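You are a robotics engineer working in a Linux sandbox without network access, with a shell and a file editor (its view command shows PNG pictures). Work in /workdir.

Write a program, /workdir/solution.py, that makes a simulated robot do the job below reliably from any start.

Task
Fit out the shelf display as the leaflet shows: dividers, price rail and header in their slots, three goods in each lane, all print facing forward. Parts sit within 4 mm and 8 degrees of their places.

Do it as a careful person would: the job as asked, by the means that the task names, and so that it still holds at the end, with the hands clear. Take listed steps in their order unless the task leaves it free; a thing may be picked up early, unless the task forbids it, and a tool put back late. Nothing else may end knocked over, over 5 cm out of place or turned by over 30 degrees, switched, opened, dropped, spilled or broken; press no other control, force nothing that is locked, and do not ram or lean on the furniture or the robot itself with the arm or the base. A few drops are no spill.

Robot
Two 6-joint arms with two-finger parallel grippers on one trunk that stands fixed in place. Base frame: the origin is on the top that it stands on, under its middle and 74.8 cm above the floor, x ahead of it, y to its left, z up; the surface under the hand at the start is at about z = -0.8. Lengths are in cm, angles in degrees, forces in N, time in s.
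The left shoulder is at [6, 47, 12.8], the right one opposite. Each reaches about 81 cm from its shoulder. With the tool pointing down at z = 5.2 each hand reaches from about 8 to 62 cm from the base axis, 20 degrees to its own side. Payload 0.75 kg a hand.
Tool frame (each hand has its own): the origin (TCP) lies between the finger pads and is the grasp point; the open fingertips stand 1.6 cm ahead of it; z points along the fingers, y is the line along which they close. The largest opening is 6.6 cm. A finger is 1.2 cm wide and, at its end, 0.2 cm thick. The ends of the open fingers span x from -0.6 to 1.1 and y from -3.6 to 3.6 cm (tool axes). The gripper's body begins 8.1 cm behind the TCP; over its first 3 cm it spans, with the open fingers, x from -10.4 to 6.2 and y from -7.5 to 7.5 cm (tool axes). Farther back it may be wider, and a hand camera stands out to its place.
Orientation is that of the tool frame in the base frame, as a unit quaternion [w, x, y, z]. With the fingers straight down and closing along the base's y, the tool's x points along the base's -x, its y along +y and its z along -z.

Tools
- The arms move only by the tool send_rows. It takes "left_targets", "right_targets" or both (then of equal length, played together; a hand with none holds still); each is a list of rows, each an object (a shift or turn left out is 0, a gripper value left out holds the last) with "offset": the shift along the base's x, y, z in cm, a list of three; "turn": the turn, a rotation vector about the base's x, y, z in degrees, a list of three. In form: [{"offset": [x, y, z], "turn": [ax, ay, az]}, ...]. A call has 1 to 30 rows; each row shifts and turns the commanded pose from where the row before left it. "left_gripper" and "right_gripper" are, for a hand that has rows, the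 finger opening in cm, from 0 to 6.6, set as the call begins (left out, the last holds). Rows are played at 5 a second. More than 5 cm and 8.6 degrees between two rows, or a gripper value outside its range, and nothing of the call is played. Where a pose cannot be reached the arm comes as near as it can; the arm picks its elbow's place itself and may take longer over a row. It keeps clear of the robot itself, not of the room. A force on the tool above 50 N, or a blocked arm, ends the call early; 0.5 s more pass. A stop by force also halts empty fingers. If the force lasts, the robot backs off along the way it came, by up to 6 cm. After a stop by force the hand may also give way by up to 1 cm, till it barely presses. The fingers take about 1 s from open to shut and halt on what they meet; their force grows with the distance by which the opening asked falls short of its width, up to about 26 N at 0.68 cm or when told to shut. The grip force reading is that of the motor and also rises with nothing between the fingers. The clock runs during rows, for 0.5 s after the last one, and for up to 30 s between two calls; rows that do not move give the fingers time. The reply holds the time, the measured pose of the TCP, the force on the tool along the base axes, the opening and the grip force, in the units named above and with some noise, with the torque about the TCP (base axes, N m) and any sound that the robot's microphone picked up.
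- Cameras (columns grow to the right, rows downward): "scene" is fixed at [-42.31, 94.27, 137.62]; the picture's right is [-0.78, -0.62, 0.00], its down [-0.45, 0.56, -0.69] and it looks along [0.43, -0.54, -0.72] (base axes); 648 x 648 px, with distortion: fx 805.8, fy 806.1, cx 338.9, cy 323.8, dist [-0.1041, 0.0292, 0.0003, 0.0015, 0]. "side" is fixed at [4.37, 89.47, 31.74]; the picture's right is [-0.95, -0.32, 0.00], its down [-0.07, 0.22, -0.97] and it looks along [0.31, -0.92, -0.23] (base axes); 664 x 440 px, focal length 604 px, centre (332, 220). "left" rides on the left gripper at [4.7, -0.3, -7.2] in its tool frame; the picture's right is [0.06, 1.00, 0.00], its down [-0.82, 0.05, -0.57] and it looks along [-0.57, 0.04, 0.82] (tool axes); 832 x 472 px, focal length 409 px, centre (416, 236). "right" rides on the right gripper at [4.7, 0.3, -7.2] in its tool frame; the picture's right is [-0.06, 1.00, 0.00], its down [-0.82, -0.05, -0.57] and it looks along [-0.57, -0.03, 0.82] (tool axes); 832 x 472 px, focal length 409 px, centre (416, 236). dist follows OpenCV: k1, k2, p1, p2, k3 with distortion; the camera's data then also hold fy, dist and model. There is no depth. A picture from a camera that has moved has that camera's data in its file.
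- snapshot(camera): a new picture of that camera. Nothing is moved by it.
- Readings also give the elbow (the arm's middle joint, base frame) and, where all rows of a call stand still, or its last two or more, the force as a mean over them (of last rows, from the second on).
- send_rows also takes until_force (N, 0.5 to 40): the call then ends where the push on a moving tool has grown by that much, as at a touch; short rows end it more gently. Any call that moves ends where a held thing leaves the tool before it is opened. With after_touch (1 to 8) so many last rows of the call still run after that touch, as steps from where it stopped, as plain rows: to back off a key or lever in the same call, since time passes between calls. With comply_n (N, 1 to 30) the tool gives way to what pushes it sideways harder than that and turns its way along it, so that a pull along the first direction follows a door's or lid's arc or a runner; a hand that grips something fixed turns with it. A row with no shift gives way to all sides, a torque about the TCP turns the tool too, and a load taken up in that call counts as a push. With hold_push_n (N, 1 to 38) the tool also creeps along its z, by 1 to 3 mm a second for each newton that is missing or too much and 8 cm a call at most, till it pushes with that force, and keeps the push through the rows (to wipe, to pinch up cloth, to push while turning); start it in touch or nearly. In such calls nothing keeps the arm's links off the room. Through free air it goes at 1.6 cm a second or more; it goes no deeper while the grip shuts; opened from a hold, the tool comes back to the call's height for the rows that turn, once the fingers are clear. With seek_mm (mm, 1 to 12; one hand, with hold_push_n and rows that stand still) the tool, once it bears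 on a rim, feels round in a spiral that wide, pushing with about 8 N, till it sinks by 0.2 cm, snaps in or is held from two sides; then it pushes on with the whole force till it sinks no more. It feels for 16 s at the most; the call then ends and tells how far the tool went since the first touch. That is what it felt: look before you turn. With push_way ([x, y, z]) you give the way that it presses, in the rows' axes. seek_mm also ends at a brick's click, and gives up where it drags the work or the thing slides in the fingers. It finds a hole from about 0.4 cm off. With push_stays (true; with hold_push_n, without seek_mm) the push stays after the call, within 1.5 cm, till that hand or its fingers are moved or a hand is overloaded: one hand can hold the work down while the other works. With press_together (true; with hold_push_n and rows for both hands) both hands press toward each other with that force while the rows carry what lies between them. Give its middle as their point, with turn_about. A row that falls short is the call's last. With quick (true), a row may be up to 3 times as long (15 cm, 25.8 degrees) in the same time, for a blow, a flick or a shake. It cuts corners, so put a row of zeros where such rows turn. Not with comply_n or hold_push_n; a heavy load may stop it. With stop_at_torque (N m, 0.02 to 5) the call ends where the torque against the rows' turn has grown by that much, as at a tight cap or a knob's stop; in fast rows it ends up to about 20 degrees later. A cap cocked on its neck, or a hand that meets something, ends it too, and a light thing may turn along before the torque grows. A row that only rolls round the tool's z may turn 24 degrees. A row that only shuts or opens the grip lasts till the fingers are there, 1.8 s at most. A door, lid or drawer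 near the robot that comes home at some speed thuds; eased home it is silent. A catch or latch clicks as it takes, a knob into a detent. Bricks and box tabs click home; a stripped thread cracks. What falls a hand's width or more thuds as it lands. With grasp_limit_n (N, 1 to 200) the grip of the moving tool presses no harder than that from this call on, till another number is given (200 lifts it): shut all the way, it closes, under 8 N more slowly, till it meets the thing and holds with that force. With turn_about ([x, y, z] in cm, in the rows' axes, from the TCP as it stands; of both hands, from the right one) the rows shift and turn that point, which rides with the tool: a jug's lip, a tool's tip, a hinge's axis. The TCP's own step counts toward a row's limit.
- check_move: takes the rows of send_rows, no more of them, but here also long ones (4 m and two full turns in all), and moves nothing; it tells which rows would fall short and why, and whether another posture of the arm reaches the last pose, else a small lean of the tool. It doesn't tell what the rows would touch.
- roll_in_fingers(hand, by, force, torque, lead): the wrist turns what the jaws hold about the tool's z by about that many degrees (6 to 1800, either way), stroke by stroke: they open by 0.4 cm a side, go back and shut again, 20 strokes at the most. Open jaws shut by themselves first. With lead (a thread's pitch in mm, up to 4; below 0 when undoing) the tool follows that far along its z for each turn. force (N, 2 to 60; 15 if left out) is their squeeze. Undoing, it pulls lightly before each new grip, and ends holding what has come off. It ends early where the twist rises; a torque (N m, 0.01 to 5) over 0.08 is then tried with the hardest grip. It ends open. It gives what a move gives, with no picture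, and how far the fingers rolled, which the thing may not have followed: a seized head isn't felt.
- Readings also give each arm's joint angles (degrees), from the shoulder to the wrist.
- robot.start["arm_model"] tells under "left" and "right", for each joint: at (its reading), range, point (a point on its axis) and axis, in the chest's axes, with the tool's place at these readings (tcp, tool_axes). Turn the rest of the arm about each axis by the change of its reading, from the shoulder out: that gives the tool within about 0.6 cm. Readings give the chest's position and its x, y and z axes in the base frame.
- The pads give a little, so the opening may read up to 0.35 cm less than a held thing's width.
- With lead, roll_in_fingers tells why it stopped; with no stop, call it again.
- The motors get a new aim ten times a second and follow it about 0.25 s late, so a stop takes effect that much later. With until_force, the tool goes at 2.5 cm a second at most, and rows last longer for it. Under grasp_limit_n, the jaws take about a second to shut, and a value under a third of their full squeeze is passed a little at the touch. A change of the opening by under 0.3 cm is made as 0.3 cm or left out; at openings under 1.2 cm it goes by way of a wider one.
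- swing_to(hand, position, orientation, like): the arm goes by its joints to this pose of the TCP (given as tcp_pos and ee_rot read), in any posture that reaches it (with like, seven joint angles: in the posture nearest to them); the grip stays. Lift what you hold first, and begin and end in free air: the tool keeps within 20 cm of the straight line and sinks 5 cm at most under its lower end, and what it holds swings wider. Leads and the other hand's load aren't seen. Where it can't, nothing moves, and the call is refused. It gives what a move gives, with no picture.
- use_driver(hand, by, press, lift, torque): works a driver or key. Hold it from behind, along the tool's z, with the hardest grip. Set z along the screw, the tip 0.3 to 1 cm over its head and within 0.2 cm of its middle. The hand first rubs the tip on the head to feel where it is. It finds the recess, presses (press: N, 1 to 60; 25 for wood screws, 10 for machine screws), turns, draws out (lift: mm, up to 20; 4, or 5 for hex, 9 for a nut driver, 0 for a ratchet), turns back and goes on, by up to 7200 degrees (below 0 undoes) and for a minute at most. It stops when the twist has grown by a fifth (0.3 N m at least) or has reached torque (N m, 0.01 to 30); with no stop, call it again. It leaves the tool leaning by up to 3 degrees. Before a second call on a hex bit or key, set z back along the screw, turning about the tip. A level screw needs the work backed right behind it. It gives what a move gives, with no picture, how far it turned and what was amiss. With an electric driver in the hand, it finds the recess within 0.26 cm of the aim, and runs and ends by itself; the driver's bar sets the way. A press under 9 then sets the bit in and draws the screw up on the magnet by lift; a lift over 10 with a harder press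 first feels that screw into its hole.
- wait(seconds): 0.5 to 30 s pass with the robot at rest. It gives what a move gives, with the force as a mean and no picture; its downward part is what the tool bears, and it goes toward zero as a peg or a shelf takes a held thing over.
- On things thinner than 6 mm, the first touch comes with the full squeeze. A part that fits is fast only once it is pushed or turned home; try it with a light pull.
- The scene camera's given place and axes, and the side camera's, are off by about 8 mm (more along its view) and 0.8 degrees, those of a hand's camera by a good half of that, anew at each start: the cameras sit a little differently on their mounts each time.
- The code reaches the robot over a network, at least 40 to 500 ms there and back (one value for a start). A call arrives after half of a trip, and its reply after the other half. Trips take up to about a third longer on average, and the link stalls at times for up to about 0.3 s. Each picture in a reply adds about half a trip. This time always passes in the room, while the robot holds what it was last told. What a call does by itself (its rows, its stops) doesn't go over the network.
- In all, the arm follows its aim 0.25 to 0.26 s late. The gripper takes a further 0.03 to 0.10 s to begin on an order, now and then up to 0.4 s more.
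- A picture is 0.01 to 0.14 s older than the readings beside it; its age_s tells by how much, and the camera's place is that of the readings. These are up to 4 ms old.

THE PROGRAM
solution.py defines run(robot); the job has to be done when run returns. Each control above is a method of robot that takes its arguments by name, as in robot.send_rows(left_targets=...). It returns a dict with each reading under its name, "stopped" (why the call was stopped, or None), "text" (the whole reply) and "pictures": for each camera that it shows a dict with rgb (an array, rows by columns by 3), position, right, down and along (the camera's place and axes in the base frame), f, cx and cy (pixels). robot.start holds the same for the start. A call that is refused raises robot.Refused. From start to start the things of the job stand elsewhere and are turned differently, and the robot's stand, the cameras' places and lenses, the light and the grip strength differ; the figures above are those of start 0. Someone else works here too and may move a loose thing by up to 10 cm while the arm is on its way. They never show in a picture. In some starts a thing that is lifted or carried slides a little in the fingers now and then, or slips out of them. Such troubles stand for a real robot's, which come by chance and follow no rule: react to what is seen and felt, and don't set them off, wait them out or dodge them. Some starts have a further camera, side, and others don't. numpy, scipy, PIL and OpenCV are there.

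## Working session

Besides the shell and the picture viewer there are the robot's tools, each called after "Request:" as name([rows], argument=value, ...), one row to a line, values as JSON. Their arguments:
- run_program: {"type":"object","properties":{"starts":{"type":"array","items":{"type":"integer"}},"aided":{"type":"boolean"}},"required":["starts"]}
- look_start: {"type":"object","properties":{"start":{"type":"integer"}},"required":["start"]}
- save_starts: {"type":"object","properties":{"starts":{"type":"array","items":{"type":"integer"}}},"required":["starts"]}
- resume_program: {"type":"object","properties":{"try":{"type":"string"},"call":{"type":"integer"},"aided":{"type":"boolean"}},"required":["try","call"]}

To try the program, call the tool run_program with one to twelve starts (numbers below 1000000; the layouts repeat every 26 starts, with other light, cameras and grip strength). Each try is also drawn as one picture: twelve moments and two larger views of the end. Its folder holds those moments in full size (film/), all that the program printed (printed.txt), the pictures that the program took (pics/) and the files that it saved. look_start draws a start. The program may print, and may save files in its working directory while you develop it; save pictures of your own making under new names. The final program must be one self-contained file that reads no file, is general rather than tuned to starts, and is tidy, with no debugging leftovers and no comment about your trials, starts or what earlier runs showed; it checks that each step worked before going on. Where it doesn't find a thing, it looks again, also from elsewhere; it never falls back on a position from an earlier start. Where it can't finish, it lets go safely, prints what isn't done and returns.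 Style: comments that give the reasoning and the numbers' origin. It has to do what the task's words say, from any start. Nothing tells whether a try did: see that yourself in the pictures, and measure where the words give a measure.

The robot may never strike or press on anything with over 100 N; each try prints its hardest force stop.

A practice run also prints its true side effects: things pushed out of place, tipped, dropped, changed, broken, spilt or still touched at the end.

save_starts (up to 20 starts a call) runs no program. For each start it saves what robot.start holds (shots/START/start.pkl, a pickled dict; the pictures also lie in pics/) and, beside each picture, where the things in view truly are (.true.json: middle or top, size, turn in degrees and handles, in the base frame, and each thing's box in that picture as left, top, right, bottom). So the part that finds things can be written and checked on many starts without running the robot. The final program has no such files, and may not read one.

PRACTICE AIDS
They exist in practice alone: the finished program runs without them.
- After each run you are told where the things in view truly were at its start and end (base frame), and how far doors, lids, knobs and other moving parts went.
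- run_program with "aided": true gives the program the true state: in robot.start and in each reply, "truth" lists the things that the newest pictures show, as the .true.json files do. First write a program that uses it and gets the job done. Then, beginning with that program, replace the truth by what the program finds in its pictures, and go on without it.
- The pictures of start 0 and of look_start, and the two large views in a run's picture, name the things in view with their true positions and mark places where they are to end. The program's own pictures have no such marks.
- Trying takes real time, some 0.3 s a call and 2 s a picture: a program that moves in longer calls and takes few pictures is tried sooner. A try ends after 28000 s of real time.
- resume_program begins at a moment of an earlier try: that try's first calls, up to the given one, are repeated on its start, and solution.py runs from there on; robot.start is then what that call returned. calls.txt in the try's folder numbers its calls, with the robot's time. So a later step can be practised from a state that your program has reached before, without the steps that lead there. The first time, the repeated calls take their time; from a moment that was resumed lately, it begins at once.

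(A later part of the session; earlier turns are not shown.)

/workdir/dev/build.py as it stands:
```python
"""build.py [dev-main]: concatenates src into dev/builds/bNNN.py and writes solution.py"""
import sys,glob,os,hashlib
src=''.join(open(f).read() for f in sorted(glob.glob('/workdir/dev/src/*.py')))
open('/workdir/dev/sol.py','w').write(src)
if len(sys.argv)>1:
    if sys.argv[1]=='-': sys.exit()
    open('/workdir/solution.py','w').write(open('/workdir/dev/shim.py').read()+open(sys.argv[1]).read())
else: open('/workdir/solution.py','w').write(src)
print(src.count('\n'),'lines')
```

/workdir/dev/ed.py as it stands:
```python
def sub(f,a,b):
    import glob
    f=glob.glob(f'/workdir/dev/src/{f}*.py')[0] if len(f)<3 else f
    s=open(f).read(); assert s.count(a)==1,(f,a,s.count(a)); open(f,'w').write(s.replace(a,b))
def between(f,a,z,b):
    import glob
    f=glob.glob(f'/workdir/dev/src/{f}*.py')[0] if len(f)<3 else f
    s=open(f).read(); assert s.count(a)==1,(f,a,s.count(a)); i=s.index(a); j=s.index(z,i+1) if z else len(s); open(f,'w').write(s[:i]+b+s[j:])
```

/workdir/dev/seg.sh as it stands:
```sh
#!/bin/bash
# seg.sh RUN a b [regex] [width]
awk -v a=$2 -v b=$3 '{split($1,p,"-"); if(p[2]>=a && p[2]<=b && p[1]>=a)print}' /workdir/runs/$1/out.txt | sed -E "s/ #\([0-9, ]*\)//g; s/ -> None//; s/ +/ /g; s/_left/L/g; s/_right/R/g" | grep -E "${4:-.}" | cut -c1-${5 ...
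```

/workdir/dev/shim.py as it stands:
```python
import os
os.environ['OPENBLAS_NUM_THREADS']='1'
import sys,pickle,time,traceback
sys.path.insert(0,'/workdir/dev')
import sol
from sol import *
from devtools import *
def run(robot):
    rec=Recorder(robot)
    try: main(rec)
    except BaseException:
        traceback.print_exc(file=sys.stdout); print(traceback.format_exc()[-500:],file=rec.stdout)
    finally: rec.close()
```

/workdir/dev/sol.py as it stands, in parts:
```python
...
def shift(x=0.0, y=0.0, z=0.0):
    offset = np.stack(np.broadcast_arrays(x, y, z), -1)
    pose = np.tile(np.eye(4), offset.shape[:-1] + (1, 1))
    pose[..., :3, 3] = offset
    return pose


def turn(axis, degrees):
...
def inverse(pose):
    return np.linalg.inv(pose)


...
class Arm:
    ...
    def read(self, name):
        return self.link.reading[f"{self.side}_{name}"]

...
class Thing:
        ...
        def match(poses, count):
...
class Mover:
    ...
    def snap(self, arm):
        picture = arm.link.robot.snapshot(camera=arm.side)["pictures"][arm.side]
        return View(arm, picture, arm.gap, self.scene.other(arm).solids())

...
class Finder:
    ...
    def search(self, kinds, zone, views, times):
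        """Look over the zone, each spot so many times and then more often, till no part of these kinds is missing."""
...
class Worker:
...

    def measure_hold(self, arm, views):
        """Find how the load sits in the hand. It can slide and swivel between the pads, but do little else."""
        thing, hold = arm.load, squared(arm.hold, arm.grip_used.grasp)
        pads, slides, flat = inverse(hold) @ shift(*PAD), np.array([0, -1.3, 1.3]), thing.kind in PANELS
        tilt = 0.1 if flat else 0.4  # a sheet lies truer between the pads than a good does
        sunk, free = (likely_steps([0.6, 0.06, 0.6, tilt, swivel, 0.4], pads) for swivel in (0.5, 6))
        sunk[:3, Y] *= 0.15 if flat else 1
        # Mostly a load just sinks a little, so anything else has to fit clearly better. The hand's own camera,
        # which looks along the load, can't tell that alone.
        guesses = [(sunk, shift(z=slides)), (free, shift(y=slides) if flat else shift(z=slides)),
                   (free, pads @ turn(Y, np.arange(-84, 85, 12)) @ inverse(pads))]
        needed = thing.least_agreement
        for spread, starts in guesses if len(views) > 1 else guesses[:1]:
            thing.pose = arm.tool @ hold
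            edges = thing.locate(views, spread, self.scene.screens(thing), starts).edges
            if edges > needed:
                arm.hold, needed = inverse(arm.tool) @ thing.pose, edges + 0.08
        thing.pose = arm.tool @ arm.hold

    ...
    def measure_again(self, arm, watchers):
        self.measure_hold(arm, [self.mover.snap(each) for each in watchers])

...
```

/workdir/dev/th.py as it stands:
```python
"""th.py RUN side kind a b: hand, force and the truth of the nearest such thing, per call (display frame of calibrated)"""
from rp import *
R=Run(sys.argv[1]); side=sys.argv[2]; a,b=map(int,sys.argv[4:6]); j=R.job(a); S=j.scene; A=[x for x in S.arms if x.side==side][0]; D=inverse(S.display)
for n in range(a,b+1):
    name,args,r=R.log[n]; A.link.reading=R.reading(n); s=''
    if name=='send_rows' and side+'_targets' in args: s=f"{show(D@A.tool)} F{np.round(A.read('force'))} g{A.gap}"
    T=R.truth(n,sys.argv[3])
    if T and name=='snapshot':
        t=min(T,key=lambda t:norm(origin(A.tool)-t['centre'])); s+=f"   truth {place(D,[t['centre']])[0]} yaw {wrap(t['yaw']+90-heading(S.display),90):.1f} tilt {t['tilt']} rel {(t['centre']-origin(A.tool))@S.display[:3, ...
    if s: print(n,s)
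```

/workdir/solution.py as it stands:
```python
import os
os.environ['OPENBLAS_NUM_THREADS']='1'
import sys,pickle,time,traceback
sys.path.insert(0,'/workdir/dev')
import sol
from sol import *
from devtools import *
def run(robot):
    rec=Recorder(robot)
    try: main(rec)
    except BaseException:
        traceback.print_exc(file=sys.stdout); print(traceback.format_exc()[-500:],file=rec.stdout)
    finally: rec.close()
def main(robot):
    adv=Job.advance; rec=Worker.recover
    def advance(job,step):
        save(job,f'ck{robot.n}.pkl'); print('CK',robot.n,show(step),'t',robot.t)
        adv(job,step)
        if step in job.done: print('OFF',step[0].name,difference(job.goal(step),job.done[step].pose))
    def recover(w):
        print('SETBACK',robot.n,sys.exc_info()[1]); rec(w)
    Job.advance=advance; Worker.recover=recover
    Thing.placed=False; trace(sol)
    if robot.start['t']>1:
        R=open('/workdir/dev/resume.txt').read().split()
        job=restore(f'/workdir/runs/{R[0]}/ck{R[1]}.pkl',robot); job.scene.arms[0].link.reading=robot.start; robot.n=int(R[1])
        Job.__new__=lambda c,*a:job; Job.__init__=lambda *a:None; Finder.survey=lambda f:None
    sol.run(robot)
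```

```bash
cd /workdir/dev; cat src/e_calib.py; cat src/l_job.py
```

```text
# ---------------------------------------------------------------------------
# Calibration. The joint readings are off by degrees and the cameras' mounts by
# millimetres, while a slot leaves half a millimetre of play. The slots of the
# display's base make a target from which all of these errors are found, together
# with the base's own place and size.
# ---------------------------------------------------------------------------

# The display's frame lies in the middle of the base's top, x to the back, y to the left.
# Sizes are those of the kit at scale 1, measured from rectified pictures; the whole kit
# is larger or smaller by one common factor, which the calibration finds.
LANE = 6.6
DIVIDER_LINES = (-1.5 * LANE, -0.5 * LANE, 0.5 * LANE, 1.5 * LANE)
RAIL_LINE, HEADER_LINE, BACK_BAR_HEIGHT = -8.096, 8.5, 2.0
BASE_HALF, BASE_THICKNESS = (9.4, 12.2), 1.6
# Each slot: its middle and its half sizes in x and y.
SLOTS = np.array([(x, y, 0, 1.048, 0.192) for y in DIVIDER_LINES for x in (-5, 5)]
                 + [(RAIL_LINE, y, 0, 0.204, 1.059) for y in (-LANE, LANE)]
                 + [(HEADER_LINE, y, BACK_BAR_HEIGHT, 0.177, 1.044) for y in (-LANE, LANE)])

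# How far the seats of an arm's joints and camera are likely to be off, in cm and degrees.
FLAW_SIZES = np.repeat([(0.25, 0.45), *[(0.06, 0.15)] * 5, (0.5, 0.5)], 3, axis=1)
FLAW_SIZES[range(6), JOINT_AXES] = 1.2, 0.7, 0.7, 4, 3, 4


def slot_edges():
    rows = []
    for x, y, z, a, b in SLOTS:
        corners = [(x + a, y + b, z), (x + a, y - b, z), (x - a, y - b, z), (x - a, y + b, z)]
        for start, end in zip(corners, corners[1:] + corners[:1]):
            is_long = norm(np.subtract(end, start)) > 1
            rows.append(along_edge(start, end, 6) if is_long else along_edge(start, end, 2, 0.45))
    return np.hsplit(np.vstack(rows), 2)


def finger_edges(gap):
    rows = []
    for first, count, inset in ((0, 8, 0.15), (2, 5, 0.25), (3, 8, 0.1)):
        start, end = FINGER_OUTLINE[first:first + 2] + [0, gap / 2, 0]
        rows += [along_edge(end, start, count, inset), along_edge(start * [1, -1, 1], end * [1, -1, 1], count, inset)]
    return np.hsplit(np.vstack(rows), 2)


class Edges:
    """Model points together with where, within `reach` pixels, a view shows a step from dark to light."""

    def __init__(self, view, camera, points, tangents, reach):
        steps = np.arange(-reach - 2.5, reach + 2.6, 0.5)
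        profiles, pixels, normals = view.cross_sections(camera, points, tangents, steps)
        rise = slope(profiles.mean(-1))
        best = (rise * (1 - 0.4 * (steps / reach) ** 2))[:, 5:-5].argmax(1) + 5  # of two like edges, the nearer one
        before, peak, after = (rise[np.arange(len(best)), best + k] for k in (-1, 0, 1))
        between = 0.5 * (before - after) / np.minimum(before + after - 2 * peak, -1e-9)
        found = (peak > 4) & (np.abs(between) < 1)  # grain alone gives up to 4 grey levels a pixel
        pixels += (steps[best] + 0.5 * between)[:, None] * normals
        self.view, self.sought = view, len(points)
        self.points, self.pixels, self.normals = points[found], pixels[found], normals[found]

    def misfit(self, camera):
        """Distances in pixels, with `camera` given in the frame of the model points."""
        return ((self.view.lens.project(camera, self.points) - self.pixels) * self.normals).sum(1)


def fit_camera(view, camera, points, tangents, reaches, usable, spread):
    """Move `camera` until the model's dark shapes lie on those in the picture."""
    for reach in reaches:
        seen = view.lens.within(usable, view.lens.project(camera, points))
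        edges = Edges(view, camera, points[seen], tangents[seen], reach)
        fit = least_squares(lambda six: np.r_[edges.misfit(camera @ motion(six)), six / spread],
                            np.zeros(6), loss="soft_l1", f_scale=reach / 6)
        camera = camera @ motion(fit.x)
    return camera, edges


def slot_blobs(view):
    """Dark marks of a slot's size: their pixels, their places on the table, and which run along x."""
    grey = cv2.GaussianBlur(view.rgb.astype(np.float32).mean(2), (0, 0), 0.8)
    ground = cv2.morphologyEx(grey, cv2.MORPH_CLOSE, np.ones((15, 15)))
    dark = (grey < 0.75 * ground) & view.lens.free_area(view.arm.mount, view.gap)
    labels, _ = ndimage.label(dark, np.ones((3, 3)))
    camera, blobs = view.pose, []
    for number, box in enumerate(ndimage.find_objects(labels), 1):
        pixels = np.argwhere(labels[box] == number)[:, ::-1] + [box[1].start, box[0].start]
        if not 15 < len(pixels) < 900:
            continue
        # A slot is 2.1 by 0.4 cm. The base's top is taken to be at z = 1, which the wide limits make up for.
        rays = view.lens.rays(pixels) @ camera[:3, :3].T
        spots = (origin(camera) - rays * (origin(camera)[Z] - 1.0) / rays[:, 2:])[:, :2]
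        spread, axes = np.linalg.eigh(np.cov(spots.T))
        width, length = np.sqrt(12 * np.abs(spread))
        if 1.4 < length < 3.2 and 0.15 < width < 0.8:
            blobs.append((pixels.mean(0), complex(*spots.mean(0)), abs(axes[0, 1]) > 0.707))
    return [np.array(column) for column in zip(*blobs)]


def sight_base(view):
    """The camera's pose in the display's frame at scale 1 and the slots' edges, or None."""
    blobs = slot_blobs(view)
    if not blobs:
        return None
    pixels, spots, lengthwise = blobs
    # Any two marks, taken as two of the ten slots in the base's top, tell where the other slots have to be.
    model = SLOTS[:10, 0] + 1j * SLOTS[:10, 1]
    alike = lengthwise[:, None] == (SLOTS[:10, 3] > 1)
    best, best_gaps = 5.5, None
    for (i, k), (j, m) in itertools.combinations(np.argwhere(alike), 2):
        if i == j or k == m:
            continue
        factor = (spots[i] - spots[j]) / (model[k] - model[m])
        if 0.75 < abs(factor) < 1.3 and abs(np.angle(factor)) < 0.7:
            gaps = np.abs(spots[:, None] - spots[i] - factor * (model - model[k])) + 9 * ~alike
            score = np.maximum(0, 1 - (gaps.min(0) / 1.2) ** 2).sum()
            if score > best:
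                best, best_gaps = score, gaps
    if best_gaps is None:
        return None
    matched = np.flatnonzero(best_gaps.min(0) < 1.2)
    # Six divider slots alone would fit as well one lane over.
    if len(matched) < 7:
        return None
    _, rotation, offset = cv2.solvePnP(SLOTS[matched, :3], pixels[best_gaps.argmin(0)[matched]],
                                       view.lens.matrix, None)
    camera = inverse(motion(np.r_[offset.ravel(), np.degrees(rotation.ravel())]))
    usable = view.lens.free_area(view.arm.mount, view.gap)
    camera, edges = fit_camera(view, camera, *slot_edges(), (4, 2.5, 2), usable, 10.0)
    # A slot has 16 edge points, and a right fit leaves them under half a pixel off.
    if len(edges.points) < 70 or np.median(np.abs(edges.misfit(camera))) > 0.45:
        return None
    return camera, edges


def sight_fingers(views):
    """The camera's pose in the tool's frame and its fingers' edges, or None.

    In the mean of several pictures everything but the fingers is blurred away.
    """
    view = copy.copy(views[0])
    view.rgb = np.mean([each.rgb for each in views], 0).astype(np.uint8)
    usable = np.zeros(view.rgb.shape[:2], bool)
    usable[8:-8, 8:-8] = True
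    mount, edges = fit_camera(view, view.arm.given_mount, *finger_edges(view.gap), (60, 40, 25, 12, 5, 2.5), usable,
                              np.array([1, 1, 1, 0.1, 0.1, 0.1]))
    if len(edges.points) <= 0.8 * edges.sought or np.quantile(np.abs(edges.misfit(mount)), 0.8) > 1:
        return None
    return mount, edges


def condensed(camera, edges):
    """A sighting as joints, camera pose, and 6 x 7 weights that give the edges' misfit for a step from that pose."""
    misfit = edges.misfit(camera)
    slopes = np.array([edges.misfit(camera @ motion(step)) - misfit for step in 1e-3 * np.eye(6)]).T / 1e-3
    # Edges are good to half a pixel; stray ones count for little.
    weights = np.c_[slopes, misfit] / (0.5 + 2 * misfit**2)[:, None]
    return edges.view.joints, camera, np.linalg.qr(weights, mode="r")[:6]


def sighting_misfit(seen, weights, expected):
    return (np.einsum("...ab,...b->...a", weights[..., :6], difference(seen, expected)) + weights[..., 6]).ravel()


class Calibration:
    def __init__(self, arms):
        self.views, self.slots = {arm: [] for arm in arms}, {arm: [] for arm in arms}
        self.fingers = {}
        self.base = None  # x, y, z, heading and scale of the display

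    def add(self, view):
        self.views[view.arm].append(view)
        sighting = sight_base(view)
        if sighting is not None:
            self.slots[view.arm].append(condensed(*sighting))
            if self.base is None:
                pose = view.pose @ inverse(sighting[0])
                self.base = np.r_[origin(pose), heading(pose), 1.0]

    def misfit(self, values):
        """Take the base and the arms to be as `values` says, and tell how badly that fits."""
        self.base = values[:5]
        parts = [[(values[4] - 1) / 0.08], values[5:]]
        for arm, flaws in zip(self.slots, values[5:].reshape(-1, 7, 6)):
            arm.assume(flaws * FLAW_SIZES)
            if self.slots[arm]:
                joints, seen, weights = map(np.array, zip(*self.slots[arm]))
                cameras = inverse(shift(*values[:3]) @ turn(Z, values[3])) @ arm.tool_at(joints) @ arm.mount
                cameras[:, :3, 3] /= values[4]
                parts.append(sighting_misfit(seen, weights, cameras))
            if arm in self.fingers:
                parts.append(sighting_misfit(*self.fingers[arm][1:], arm.mount))
        return np.concatenate(parts)

    def solve(self):
        """Bring the arms' models up to date; gives the display's pose and scale."""
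        for arm, views in self.views.items():
            if views and (sighting := sight_fingers(views)):
                self.fingers[arm] = condensed(*sighting)
        values = np.r_[self.base, np.ravel([arm.flaws / FLAW_SIZES for arm in self.slots])]
        for loss in ("linear", "cauchy"):  # the second pass discounts a sighting that disagrees with the rest
            values = least_squares(self.misfit, values, x_scale="jac", loss=loss, f_scale=4, ftol=1e-4, max_nfev=60).x
        self.misfit(values)
        for view in itertools.chain(*self.views.values()):
            view.reckon_pose()
        for arm in self.fingers:
            grey = np.median([unit(view.finger_colour()) for view in self.views[arm]], 0)
            arm.lens.balance *= grey.mean() / grey
        return shift(*self.base[:3]) @ turn(Z, self.base[3]), self.base[4]


# ---------------------------------------------------------------------------
# The job, in the leaflet's order.
# ---------------------------------------------------------------------------

ROWS = (5.13, 0.0, -5.13)  # three goods share a divider's length
# The leaflet has the bottles on the left, the cans in the middle and the boxes on the right.
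# The can goes in last in each row: the fingers reach it over its lower neighbours, but not them past it.
LANES = ((BOX, -LANE), (BOTTLE, LANE), (CAN, 0.0))
# Each step: the kind of part, then x, y, z and heading of its place in the display.
STEPS = ([(DIVIDER, 0, y, 0, 90) for y in DIVIDER_LINES] + [(RAIL, RAIL_LINE, 0, 0, 0)]
         + [(kind, x, y, 0, 0) for x in ROWS for kind, y in LANES] + [(HEADER, HEADER_LINE, 0, BACK_BAR_HEIGHT, 0)])
ROUNDS = 24  # a step takes two or three rounds of looking and acting when all goes well


class Job:
    def __init__(self, robot):
        link = Link(robot)
        self.scene = Scene([Arm(link, "left"), Arm(link, "right")])
        self.mover, self.planner = Mover(self.scene), Planner(self.scene)
        self.finder, self.worker = Finder(self.scene, self.mover), Worker(self.scene, self.mover)
        self.done = {}  # the part that each finished step has put in place
        self.misses = Counter()  # how often each step's part was found a little off its place
        self.reviewed = False  # whether all goods have been looked over since anything was last handled

    def goal(self, step):
        return self.scene.display @ shift(*np.multiply(step[1:4], self.scene.scale)) @ turn(Z, step[4])

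    def error(self, thing, step):
        """How far the thing is off its place, as a share of the 4 mm and 8 degrees allowed."""
        off = difference(self.goal(step), thing.pose) * [1, 1, 0.5, 1, 1, 1]  # heights are measured half as well
        return max(norm(off[:3]) / 0.4, norm(off[3:]) / 8)

    def in_place(self, thing, step):
        """Whether the thing can be left as it stands.

        The measuring is itself good to a millimetre, so goods get half of what is allowed at
        first, and more each time that shifting them has not helped. Panels are set by their slots.
        """
        share = (0.95 if thing.kind in PANELS else 0.5) + 0.1 * self.misses[step] + 0.15 * (step in self.done)
        return thing in self.scene.things and self.error(thing, step) < share

    def loads(self):
        return [thing for thing in self.scene.things if self.scene.holder(thing)]

    def spares(self, *kinds):
        return [thing for thing in self.scene.things if thing.kind in kinds and thing not in self.done.values()]

    def choose(self, kind, goal):
        spares = [load for load in self.loads() if load.kind is kind] or self.spares(kind)
        for thing in spares:
            if thing.fallen or apart(thing.pose, goal) < 3 or len(spares) == 1:
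                return thing
        return min(spares, key=lambda thing: self.planner.plan(thing, goal).cost)

    def convey(self, thing, goal):
        """Take the thing one stage on its way to `goal`: pick it up, hand it over, or put it down."""
        plan, arm = self.planner.plan(thing, goal), self.scene.holder(thing)
        if not np.isfinite(plan.cost):
            raise Setback(f"there is no way to get a {thing.kind.name} to its place")
        end = thing.pose if arm is None else goal if plan.second is None else plan.station
        nearly = plan.second is None and stride(thing.pose, goal) < 6 and apart(thing.pose, goal) < 1.5
        self.reviewed = False
        try:
            if arm is None and thing.kind in GOODS and nearly:
                self.worker.nudge(thing, plan.first, goal)
            elif arm is None:
                self.worker.pick(thing, plan.first)
            elif thing.kind in GOODS:
                self.worker.set_down(arm, end)
            elif plan.second is None:
                self.worker.insert(arm, end)
            else:
                self.worker.hand_over(thing, plan)
        except Setback:
            self.planner.failures.append((plan.first.arm, end @ plan.first.grasp))
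            raise

    def advance(self, step):
        """Check whether the step is done, and if not, bring its part a stage nearer to its place."""
        goal = self.goal(step)
        thing = self.choose(step[0], goal)
        for load in self.loads():
            wanted = load is thing and np.isfinite(self.planner.plan(load, goal).cost)
            return self.convey(load, goal) if wanted else self.put_away(load)
        self.finder.inspect(thing)
        if self.in_place(thing, step):
            self.done[step], thing.placed = thing, True
            return
        self.misses[step] += apart(thing.pose, goal) < 1
        self.finder.catch_up()
        if self.error(thing, step) > 1 and (good := self.planner.blocker(thing, goal, self.spares(*GOODS))):
            self.finder.inspect(good)
            siding = self.planner.siding(good, good.pose, thing.pose, goal)
            self.convey(good, siding)
            self.convey(good, siding)
        else:
            self.convey(thing, goal)

    def put_away(self, load):
        """Take a load a stage back: a panel to where it came from, a good to a free spot."""
        self.convey(load, load.home if load.kind in PANELS else self.planner.siding(load))

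    def next_step(self):
        """The first step that is not done, or None. One whose part has been pushed out of place is to be done again."""
        if not self.loads():
            if len(self.done) >= len(STEPS) - 1 and not self.reviewed:  # before the header is in the way, and after
                self.finder.review()
                self.reviewed = True
            self.finder.catch_up()
            self.done = {step: thing for step, thing in self.done.items() if self.in_place(thing, step)}
        return next((step for step in STEPS if step not in self.done), None)

    def persist(self, action, *arguments):
        """Try the action again after each setback, four times at most."""
        for _ in range(3):
            try:
                return action(*arguments)
            except Setback:
                self.worker.recover()
        return action(*arguments)

    def fit_out(self):
        self.persist(self.finder.survey)
        rounds, trouble = Counter(), "a part does not stay in its place"
        while rounds[len(self.done)] < ROUNDS:
            rounds[len(self.done)] += 1
            try:
                if (step := self.next_step()) is None:
                    return
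                self.advance(step)
            except Setback as setback:
                trouble = setback
                self.worker.recover()
        raise Setback(trouble)

    def empty_hands(self):
        for _ in range(3):  # a panel may have to change hands on the way
            for load in self.loads():
                self.put_away(load)

    def leave(self):
        """End with empty hands, high and clear of the display."""
        with suppress(Setback):
            self.persist(self.empty_hands)
        for arm in self.scene.arms:
            with suppress(Setback):
                if arm.load is not None:
                    self.worker.let_down(arm)
                self.persist(self.mover.park, arm)


def run(robot):
    job = Job(robot)
    try:
        job.fit_out()
        print("The display is fitted out.")
    except Setback as trouble:
        left = Counter(step[0].name for step in STEPS if step not in job.done)
        print(f"Stopped, as {trouble}. Not in place:", ", ".join(f"{count} x {name}" for name, count in left.items()))
    job.leave()
```

```bash
cd /workdir/dev; python3 th.py 034_start69 right header 1058 1150 | cut -c1-170; ./seg.sh 034_start69 1050 1165 'locate' 150 | head -20
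```

```text
1059    truth [ 8.51  0.17 13.05] yaw 0.2 tilt 1 rel [-0.37  2.7  -8.4 ] ft [4.6, 24.1]
1060    truth [ 8.51  0.17 13.05] yaw 0.2 tilt 1 rel [-0.37  2.7  -8.4 ] ft [4.6, 24.1]
1061 <8.76 -2.49 20.43 h-89.8 l159.8> F[ 4.  2. -0.] g0.2
1062 <8.93 -2.30 19.96 h-93.8 l159.1> F[ 2. -1. 10.] g0.2
1063    truth [ 8.61  0.61 11.65] yaw 0.2 tilt 0 rel [-0.32  2.91 -8.31] ft [3.3, 22.5]
1064    truth [ 8.61  0.61 11.65] yaw 0.2 tilt 0 rel [-0.32  2.91 -8.31] ft [3.3, 22.5]
1065 <8.99 -2.30 21.14 h-95.5 l158.8> F[-0. -1.  0.] g0.2
1066 <8.62 -2.42 20.56 h-93.0 l159.7> F[-0.  1.  1.] g0.2
1067 <8.30 -2.48 20.38 h-93.4 l159.6> F[5. 2. 2.] g0.2
1068 <8.25 -2.52 20.35 h-93.1 l159.8> F[-1. -1. -1.] g0.2
1069 <8.20 -2.55 20.34 h-91.8 l159.9> F[-1. -2.  1.] g0.2
1070 <8.18 -2.57 20.34 h-91.8 l159.9> F[-0. -0. -1.] g0.2
1071 <8.20 -2.55 20.38 h-91.8 l159.9> F[-4. -2.  0.] g0.2
1072 <8.24 -2.51 20.40 h-93.1 l159.8> F[2. 1. 1.] g0.2
1073 <8.35 -2.28 19.93 h-95.3 l158.7> F[ 1. -1. 11.] g0.2
1074    truth [ 8.1   0.59 11.65] yaw 1.2 tilt 0 rel [-0.25  2.87 -8.28] ft [3.3, 22.5]
1075    truth [ 8.1   0.59 11.65] yaw 1.2 tilt 1 rel [-0.25  2.87 -8.28] ft [3.3, 22.5]
1076 <8.34 -2.20 21.13 h-94.8 l158.6> F[-0. -1.  1.] g0.2
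1077 <8.41 -2.47 20.21 h-87.2 l160.0> F[-4. -2. -0.] g0.2
1078 <8.70 -2.43 20.54 h-91.2 l159.1> F[1. 1. 0.] g0.2
1079 <8.26 -2.50 20.35 h-92.1 l159.1> F[5. 2. 1.] g0.2
1080 <8.25 -2.41 20.70 h-92.8 l158.9> F[-3. -3.  0.] g0.2
1081 <8.21 -2.54 20.27 h-91.8 l159.3> F[ 0. -0.  0.] g0.2
1082 <8.32 -2.26 19.92 h-94.8 l158.2> F[ 1. -0. 11.] g0.2
1083    truth [ 8.01  0.57 11.65] yaw 0.2 tilt 0 rel [-0.31  2.83 -8.27] ft [3.3, 22.5]
1084    truth [ 8.01  0.57 11.65] yaw 0.2 tilt 0 rel [-0.31  2.83 -8.27] ft [3.3, 22.5]
1085 <8.42 -2.23 21.01 h-96.1 l158.1> F[1. 0. 0.] g0.2
1086 <8.80 -2.44 20.63 h-90.8 l158.6> F[-3. -3. -0.] g0.2
1087 <8.44 -2.47 20.37 h-91.3 l158.7> F[ 3.  1. -0.] g0.2
1088 <8.33 -2.45 20.36 h-90.9 l158.8> F[-1. -0.  1.] g0.2
1089 <8.50 -2.36 19.90 h-93.7 l157.9> F[ 1. -2. 11.] g0.2
1090    truth [ 8.13  0.49 11.65] yaw 0.2 tilt 0 rel [-0.37  2.85 -8.25] ft [3.3, 22.5]
1091    truth [ 8.13  0.49 11.65] yaw 0.2 tilt 0 rel [-0.37  2.85 -8.25] ft [3.3, 22.5]
1092 <8.68 -2.32 21.03 h-95.1 l157.9> F[ 1. -0.  1.] g0.2
1093 <8.46 -2.51 20.52 h-90.6 l158.9> F[-2. -0.  1.] g0.2
1094 <7.99 -2.45 20.31 h-90.8 l158.6> F[4. 2. 0.] g0.2
1095 <8.17 -2.36 19.90 h-93.1 l157.7> F[ 1. -1. 10.] g0.2
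1096    truth [ 7.81  0.52 11.65] yaw 0.2 tilt 0 rel [-0.36  2.88 -8.25] ft [3.3, 22.5]
1097    truth [ 7.81  0.52 11.65] yaw 0.2 tilt 0 rel [-0.36  2.88 -8.25] ft [3.3, 22.5]
1098 <8.28 -2.37 21.37 h-95.5 l157.4> F[ 1.  0. -1.] g0.2
1099 <8.61 -2.07 20.74 h-91.5 l158.3> F[-3. -2. -1.] g0.2
1100 <8.31 -2.16 20.34 h-92.2 l158.7> F[5. 2. 0.] g0.2
1101 <8.28 -2.19 20.30 h-91.3 l158.7> F[3. 2. 0.] g0.2
1102 <8.37 -2.07 19.88 h-93.2 l157.8> F[2. 1. 9.] g0.2
1103    truth [ 8.06  0.79 11.65] yaw 0.2 tilt 0 rel [-0.31  2.86 -8.23] ft [3.3, 22.5]
1104    truth [ 8.06  0.79 11.65] yaw 0.2 tilt 0 rel [-0.31  2.86 -8.23] ft [3.3, 22.5]
1105 <8.49 -2.08 20.89 h-94.3 l158.0> F[ 0. -1.  0.] g0.2
1106 <8.66 -2.76 20.61 h-91.9 l158.4> F[ 3.  2. -0.] g0.2
1107 <8.21 -2.80 20.20 h-91.1 l158.5> F[4. 1. 1.] g0.2
1108 <8.23 -2.74 20.29 h-91.9 l158.4> F[-1. -2. -0.] g0.2
1109 <8.22 -2.38 19.80 h-92.6 l157.0> F[2. 2. 8.] g0.2
1110    truth [ 7.95  0.35 11.55] yaw 1.2 tilt 1 rel [-0.27  2.73 -8.25] ft [3.0, 22.6]
1111    truth [ 7.95  0.35 11.55] yaw 1.2 tilt 1 rel [-0.27  2.73 -8.25] ft [3.0, 22.6]
1112 <8.30 -2.31 21.09 h-93.4 l157.0> F[ 0. -1. -0.] g0.2
1113 <8.99 -2.35 20.68 h-92.0 l157.4> F[-3. -2.  0.] g0.2
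1114 <8.65 -2.39 20.25 h-89.8 l157.2> F[3. 3. 1.] g0.2
1115 <8.61 -2.36 19.85 h-93.2 l156.2> F[2. 0. 6.] g0.2
1116    truth [ 8.32  0.54 11.65] yaw 0.2 tilt 0 rel [-0.29  2.9  -8.2 ] ft [3.3, 22.5]
1117    truth [ 8.32  0.54 11.65] yaw 0.2 tilt 0 rel [-0.29  2.9  -8.2 ] ft [3.3, 22.5]
1118 <8.67 -2.36 20.76 h-93.7 l156.3> F[-0. -0. -0.] g0.2
1119 <8.20 -2.40 20.47 h-90.9 l156.9> F[4. 2. 1.] g0.2
1120 <7.75 -2.48 20.30 h-90.6 l157.0> F[3. 3. 0.] g0.2
1121 <7.74 -2.47 20.16 h-90.9 l156.9> F[2. 1. 0.] g0.2
1122 <7.99 -2.27 19.84 h-93.5 l155.5> F[ 0. -0. 10.] g0.2
1123    truth [ 7.57  0.67 11.65] yaw 0.2 tilt 0 rel [-0.42  2.94 -8.2 ] ft [3.3, 22.5]
1124    truth [ 7.57  0.67 11.65] yaw 0.2 tilt 0 rel [-0.42  2.94 -8.2 ] ft [3.3, 22.5]
1125 <8.05 -2.24 21.00 h-93.9 l155.5> F[-1.  1. -0.] g0.2
1126 <8.83 -2.14 20.73 h-92.4 l156.1> F[-4. -2.  1.] g0.2
1127 <8.49 -2.23 20.36 h-91.8 l156.4> F[4. 3. 0.] g0.2
1128 <8.68 -2.07 19.81 h-92.3 l155.5> F[ 2. -1.  9.] g0.2
1129    truth [ 8.35  0.86 11.65] yaw 0.2 tilt 0 rel [-0.33  2.93 -8.16] ft [3.3, 22.5]
1130    truth [ 8.35  0.86 11.65] yaw 0.2 tilt 0 rel [-0.33  2.93 -8.16] ft [3.3, 22.5]
1131 <8.84 -2.04 20.83 h-93.6 l155.5> F[-0. -1. -0.] g0.2
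1132 <8.97 -2.75 20.41 h-90.2 l155.9> F[4. 3. 0.] g0.2
1133 <8.53 -2.77 20.19 h-90.6 l156.0> F[3. 2. 0.] g0.2
1134 <8.49 -2.75 20.29 h-92.1 l156.4> F[-3. -1.  0.] g0.2
1135 <8.31 -2.63 20.34 h-90.0 l156.2> F[ 1.  1. -0.] g0.2
1136 <8.40 -2.72 20.27 h-90.9 l156.3> F[1. 2. 0.] g0.2
1137 <8.54 -2.50 19.81 h-92.1 l155.2> F[ 1. -1. 11.] g0.2
1138    truth [ 8.15  0.4  11.65] yaw 0.2 tilt 1 rel [-0.4   2.9  -8.17] ft [3.3, 22.5]
1139    truth [ 8.15  0.4  11.65] yaw 0.2 tilt 1 rel [-0.4   2.9  -8.17] ft [3.3, 22.5]
1140 <8.67 -2.52 20.84 h-92.9 l155.2> F[ 1. -0. -0.] g0.2
1141 <8.66 -2.14 20.49 h-91.3 l156.2> F[-3. -3. -0.] g0.2
1142 <7.91 -2.09 20.27 h-90.6 l155.8> F[ 4.  3. -0.] g0.2
1143 <8.08 -2.15 20.23 h-90.6 l155.8> F[-3. -2. -1.] g0.2
1144 <8.10 -2.16 19.23 h-90.5 l155.8> F[-0.  0.  0.] g0.2
1145 <8.31 -2.25 17.14 h-92.4 l155.4> F[-1. -5. 10.] g0.2
1146    truth [7.93 0.45 8.95] yaw 0.2 tilt 1 rel [-0.38  2.7  -8.19] ft [0.4, 20.0]
1147    truth [7.93 0.45 8.95] yaw 0.2 tilt 1 rel [-0.38  2.7  -8.19] ft [0.4, 20.0]
1148 <8.31 -2.27 17.13 h-92.0 l155.4> F[-1. -2.  1.] g0.2
1149 <8.30 -2.27 17.13 h-92.0 l155.4> F[-0. -1. -1.] g1.6
1150 <8.21 -2.23 22.23 h-92.1 l155.0> F[ 0.  0. -2.] g1.6
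1060-1060 locate header<41.00 -14.23 7.53 h-13.2 l0.2> [1059L,1060R] [35] -> [0.659,0.595,0.033,True] <40.99 -14.42 7.62 h-13.5 l0.5> 
1060-1060 locate header<41.00 -14.23 7.53 h-13.2 l0.2> [1059L,1060R] [35] -> [0.658,0.596,0.033,True] <40.97 -14.44 7.64 h-13.4 l0.5> 
1060-1060 locate header<41.00 -14.23 7.53 h-13.2 l0.2> [1059L,1060R] [35] -> [0.658,0.596,0.033,True] <40.97 -14.44 7.64 h-13.4 l0.5> (0.5s)
1064-1064 locate header<41.34 -13.93 6.19 h-13.1 l1.1> [1063L,1064R] [35] -> [0.610,0.584,0.034,True] <41.25 -13.96 6.13 h-13.5 l0.7> 
1064-1064 locate header<41.34 -13.93 6.19 h-13.1 l1.1> [1063L,1064R] [35] -> [0.616,0.592,0.034,True] <41.20 -14.02 6.09 h-13.4 l0.8> 
1064-1064 locate header<41.34 -13.93 6.19 h-13.1 l1.1> [1063L,1064R] [35] -> [0.604,0.583,0.034,True] <41.26 -13.97 6.12 h-13.5 l0.7> (0.5s)
1075-1075 locate header<40.87 -13.74 6.12 h-12.8 l1.5> [1074L,1075R] [35] -> [0.627,0.626,0.036,True] <40.81 -13.81 6.13 h-13.0 l1.1> 
1075-1075 locate header<40.87 -13.74 6.12 h-12.8 l1.5> [1074L,1075R] [35] -> [0.637,0.625,0.036,True] <40.78 -13.89 6.15 h-13.0 l0.9> 
1075-1075 locate header<40.87 -13.74 6.12 h-12.8 l1.5> [1074L,1075R] [35] -> [0.635,0.631,0.036,True] <40.75 -13.90 6.10 h-12.8 l1.0> (0.5s)
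1084-1084 locate header<40.83 -13.67 6.15 h-13.0 l1.5> [1083L,1084R] [35] -> [0.641,0.602,0.038,True] <40.76 -13.78 6.12 h-13.3 l1.0> 
1084-1084 locate header<40.83 -13.67 6.15 h-13.0 l1.5> [1083L,1084R] [35] -> [0.641,0.601,0.038,True] <40.75 -13.80 6.12 h-13.3 l1.0> 
1084-1084 locate header<40.83 -13.67 6.15 h-13.0 l1.5> [1083L,1084R] [35] -> [0.643,0.607,0.038,True] <40.69 -13.87 6.05 h-13.1 l1.0> (0.6s)
1091-1091 locate header<40.92 -13.84 6.12 h-12.9 l1.3> [1090L,1091R] [35] -> [0.615,0.607,0.036,True] <40.79 -13.92 6.09 h-13.1 l0.9> 
1091-1091 locate header<40.92 -13.84 6.12 h-12.9 l1.3> [1090L,1091R] [35] -> [0.604,0.615,0.036,True] <40.77 -13.93 5.98 h-12.9 l1.2> 
1091-1091 locate header<40.92 -13.84 6.12 h-12.9 l1.3> [1090L,1091R] [35] -> [0.607,0.609,0.036,True] <40.78 -13.95 6.03 h-13.1 l0.9> (0.6s)
1097-1097 locate header<40.56 -13.80 6.10 h-13.3 l1.1> [1096L,1097R] [35] -> [0.600,0.598,0.036,True] <40.43 -13.80 6.07 h-13.5 l1.0> 
1097-1097 locate header<40.56 -13.80 6.10 h-13.3 l1.1> [1096L,1097R] [35] -> [0.587,0.594,0.036,True] <40.47 -13.80 6.05 h-13.5 l1.0> 
1097-1097 locate header<40.56 -13.80 6.10 h-13.3 l1.1> [1096L,1097R] [35] -> [0.612,0.609,0.037,True] <40.38 -13.88 5.98 h-13.2 l0.9> (0.5s)
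1104-1104 locate header<40.82 -13.64 6.04 h-13.0 l1.0> [1103L,1104R] [35] -> [0.641,0.603,0.036,True] <40.76 -13.61 6.12 h-13.6 l0.7> 
1104-1104 locate header<40.82 -13.64 6.04 h-13.0 l1.0> [1103L,1104R] [35] -> [0.643,0.603,0.036,True] <40.76 -13.62 6.13 h-13.6 l0.7> 
```

```bash
cd /workdir/dev; cat > t49.py <<'EOF'
"""how the three guesses of measure_hold compare"""
import re,glob,sys,numpy as np
from collections import defaultdict
rows=defaultdict(list)
for pre in sys.argv[1:]:
  for d in sorted(glob.glob(f'/workdir/runs/{pre}_*')):
    try: L=open(d+'/out.txt').read().split('\n')
    except: continue
    for i,l in enumerate(L):
        if re.match(r' *\d+-\d+ +measure_hold',l) and all('locate' in x for x in L[i-3:i]):
            m=[re.search(r'locate ([a-z ]+)<.*-> \[([-\d.]+),([-\d.]+),([-\d.]+),(\w+)\] (<.*?>)',x) for x in L[i-3:i]]
            if not all(m): continue
            e=[float(x[2]) for x in m]; p=[float(x[3]) for x in m]; lean=[float(re.search(r'l([\d.]+)',x[6])[1]) for x in m]
            ctx=re.match(r' *\d+-\d+ +(\w+)',L[i+1])[1]
            rows[m[0][1]].append(e[2]-max(e[:2]))
            if e[2]>e[0]+.05 or e[1]>e[0]+.07: print(d[14:],l.split()[0],m[0][1],ctx,e,p,lean)
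for k,v in rows.items(): print(k,len(v),np.quantile(v,[.5,.9,.99,1]).round(3))
EOF
python3 t49.py 033 034
```

```text
033_start60 71-71 divider check_hold [0.47, 0.58, 0.58] [0.295, 0.722, 0.722] [12.2, 14.3, 14.3]
033_start60 810-810 box bring [0.616, 0.664, 0.696] [0.372, 0.379, 0.363] [0.6, 2.1, 0.9]
033_start62 64-64 divider check_hold [0.559, 0.565, 0.616] [0.481, 0.488, 0.479] [4.4, 4.7, 4.2]
033_start65 69-69 divider check_hold [0.553, 0.636, 0.628] [0.222, 0.49, 0.501] [5.6, 7.1, 7.1]
033_start65 227-227 price rail check_hold [0.431, 0.647, 0.67] [0.417, 0.462, 0.474] [19.6, 23.0, 23.2]
033_start67 106-106 divider measure_give [0.477, 0.529, 0.529] [0.594, 0.6, 0.6] [2.4, 2.0, 2.0]
033_start68 468-468 can check_hold [0.505, 0.506, 0.559] [0.258, 0.258, 0.253] [0.8, 0.8, 0.9]
033_start69 297-297 price rail measure_give [0.57, 0.602, 0.644] [0.178, 0.191, 0.192] [1.5, 0.3, 0.3]
034_start60 693-693 box bring [0.625, 0.682, 0.676] [0.354, 0.349, 0.351] [0.4, 1.6, 1.6]
034_start69 299-299 price rail bring [0.58, 0.661, 0.665] [0.355, 0.388, 0.384] [0.3, 0.4, 0.6]
034_start69 346-346 price rail measure_again [0.622, 0.632, 0.883] [0.041, 0.045, -0.003] [0.1, 0.0, 35.0]
034_start69 356-356 price rail check_hold [0.162, 0.187, 0.748] [-0.216, 0.077, 0.635] [9.3, 18.0, 33.4]
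034_start72 742-742 header measure_again [0.702, 0.7, 0.766] [0.667, 0.664, 0.663] [0.3, 0.2, 0.1]
034_start76 644-644 box bring [0.622, 0.686, 0.686] [0.334, 0.322, 0.318] [0.1, 1.4, 1.4]
divider 316 [-0.001  0.004  0.015  0.051]
price rail 143 [-0.001  0.014  0.163  0.561]
box 65 [-0.001  0.009  0.026  0.032]
bottle 78 [-0.001  0.005  0.01   0.014]
can 64 [-0.002  0.005  0.033  0.053]
header 68 [-0.001  0.009  0.03   0.064]
```

```bash
cd /workdir/dev; cat > e17.py <<'EOF'
from ed import *
sub('k','''    def measure_hold(self, arm, views):''','''    def measure_hold(self, arm, views, resting=False):''')
sub('k','''        # Mostly a load just sinks a little, so anything else has to fit clearly better. The hand's own camera,
        # which looks along the load, can't tell that alone.
        guesses = [(sunk, shift(z=slides)), (free, shift(y=slides) if flat else shift(z=slides)),
                   (free, pads @ turn(Y, np.arange(-84, 85, 12)) @ inverse(pads))]
''','''        # Mostly a load just sinks a little, so anything else has to fit clearly better. The hand's own camera,
        # which looks along the load, can't tell that alone.
        guesses = [(sunk, shift(z=slides)), (free, shift(y=slides) if flat else shift(z=slides))]
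        if not resting:  # only a load that hangs free can have swung far
            guesses.append((free, pads @ turn(Y, np.arange(-84, 85, 12)) @ inverse(pads)))
''')
sub('k','''[self.mover.snap(each) for each in watchers])''','''[self.mover.snap(each) for each in watchers], resting=True)''')
EOF
PYTHONPATH=. python3 e17.py; python3 build.py; head -30 ../solution.py; wc ../solution.py; ./seg.sh 034_start69 850 1000 'Setback|pick|set_down|nudge' 200
```

```text
2349 lines
"""Fit out the shelf display: four dividers, the price rail, nine goods and the header, in the leaflet's order.

The slots leave half a millimetre of play, while the arms' readings are off by millimetres and
degrees. So the program first calibrates both arms against the slots of the display's base, and
then finds every part by fitting its shape to the hand cameras' pictures.

From there on it works in rounds of looking and acting. A round measures the part that the next
step needs and takes it one stage on: it is picked up, changes grips, or is put in its place while
the other hand watches how it sits in the fingers. A step counts as done only when its part has
been measured in place after the hand has left it. Whatever goes amiss raises a Setback, and the
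next round sets out from what is then seen and felt.

The file runs from the general to the particular: geometry, the arms, pictures, calibration,
the parts, the room, routes, finding, grips, handling, and last the job itself.
"""

import copy
import heapq
import itertools
from collections import Counter, namedtuple
from contextlib import suppress
from functools import cached_property

import cv2
import numpy as np
from scipy import ndimage
from scipy.optimize import least_squares
from scipy.spatial.transform import Rotation

# ---------------------------------------------------------------------------
  2349  15580 125839 ../solution.py
 860-863 put right <27.28 -11.01 7.05 h-13.2 l0.0> 0.200 -> !! Setback('something holds the right hand up') 
 854-863 set_down right <27.57 -11.10 1.25 h-13.2 l0.0> -> !! Setback('something holds the right hand up') (1.1s)
 854-863 convey can<12.27 -58.66 15.40 h-136.9 l1.0> <27.57 -11.10 1.25 h-13.2 l0.0> -> !! Setback('something holds the right hand up') (1.2s)
 854-863 advance [can,-5.130,0.000,0,0] -> !! Setback('something holds the right hand up') (1.3s)
 866-884 set_down right <27.57 -11.10 1.25 h-13.2 l0.0> (1.1s)
 889-902 nudge can<27.88 -10.98 1.29 h-14.3 l0.0> [right,<0.47 0.00 9.95 h0.0 l170.0>,4.615,0.000] <27.57 -11.10 1.25 h-13.2 l0.0> 
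 925-936 take header<50.58 13.35 3.17 h-13.8 l0.2> [right,<0.00 -4.63 14.66 h-90.0 l120.0>,0.288,0.444] -> !! Setback('something holds the right hand up') 
 925-936 pick header<50.58 13.35 3.17 h-13.8 l0.2> [right,<0.00 -4.63 14.66 h-90.0 l120.0>,0.288,0.444] -> !! Setback('something holds the right hand up') 
 925-936 convey header<50.58 13.35 3.17 h-13.8 l0.2> <40.33 -14.09 3.17 h-13.2 l0.0> -> !! Setback('something holds the right hand up') 
 920-936 advance [header,8.500,0,2.000,0] -> !! Setback('something holds the right hand up') (1.2s)
 956-964 take header<50.56 13.37 3.19 h-13.6 l0.2> [left,<0.00 0.78 14.52 h90.0 l110.0>,0.288,0.000] -> !! Setback('something holds the left hand up') 
 956-964 pick header<50.56 13.37 3.19 h-13.6 l0.2> [left,<0.00 0.78 14.52 h90.0 l110.0>,0.288,0.000] -> !! Setback('something holds the left hand up') 
 956-964 convey header<50.56 13.37 3.19 h-13.6 l0.2> <40.33 -14.09 3.17 h-13.2 l0.0> -> !! Setback('something holds the left hand up') 
 951-964 advance [header,8.500,0,2.000,0] -> !! Setback('something holds the left hand up') (0.9s)
 989-991 rise left -> !! Setback('the left arm stopped: stopped in row 7 (left hand): the held thing left the tool; the commanded pose is now the measured one') 
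 980-991 pick header<50.48 13.33 3.18 h-13.7 l1.8> [left,<0.00 8.45 14.80 h90.0 l130.0>,0.288,1.778] -> !! Setback('the left arm stopped: stopped in row 7 (left hand): the held thing left the tool; th
 980-991 convey header<50.48 13.33 3.18 h-13.7 l1.8> <40.33 -14.09 3.17 h-13.2 l0.0> -> !! Setback('the left arm stopped: stopped in row 7 (left hand): the held thing left the tool; the commanded pose
 975-991 advance [header,8.500,0,2.000,0] -> !! Setback('the left arm stopped: stopped in row 7 (left hand): the held thing left the tool; the commanded pose is now the measured one') (0.9s)
```

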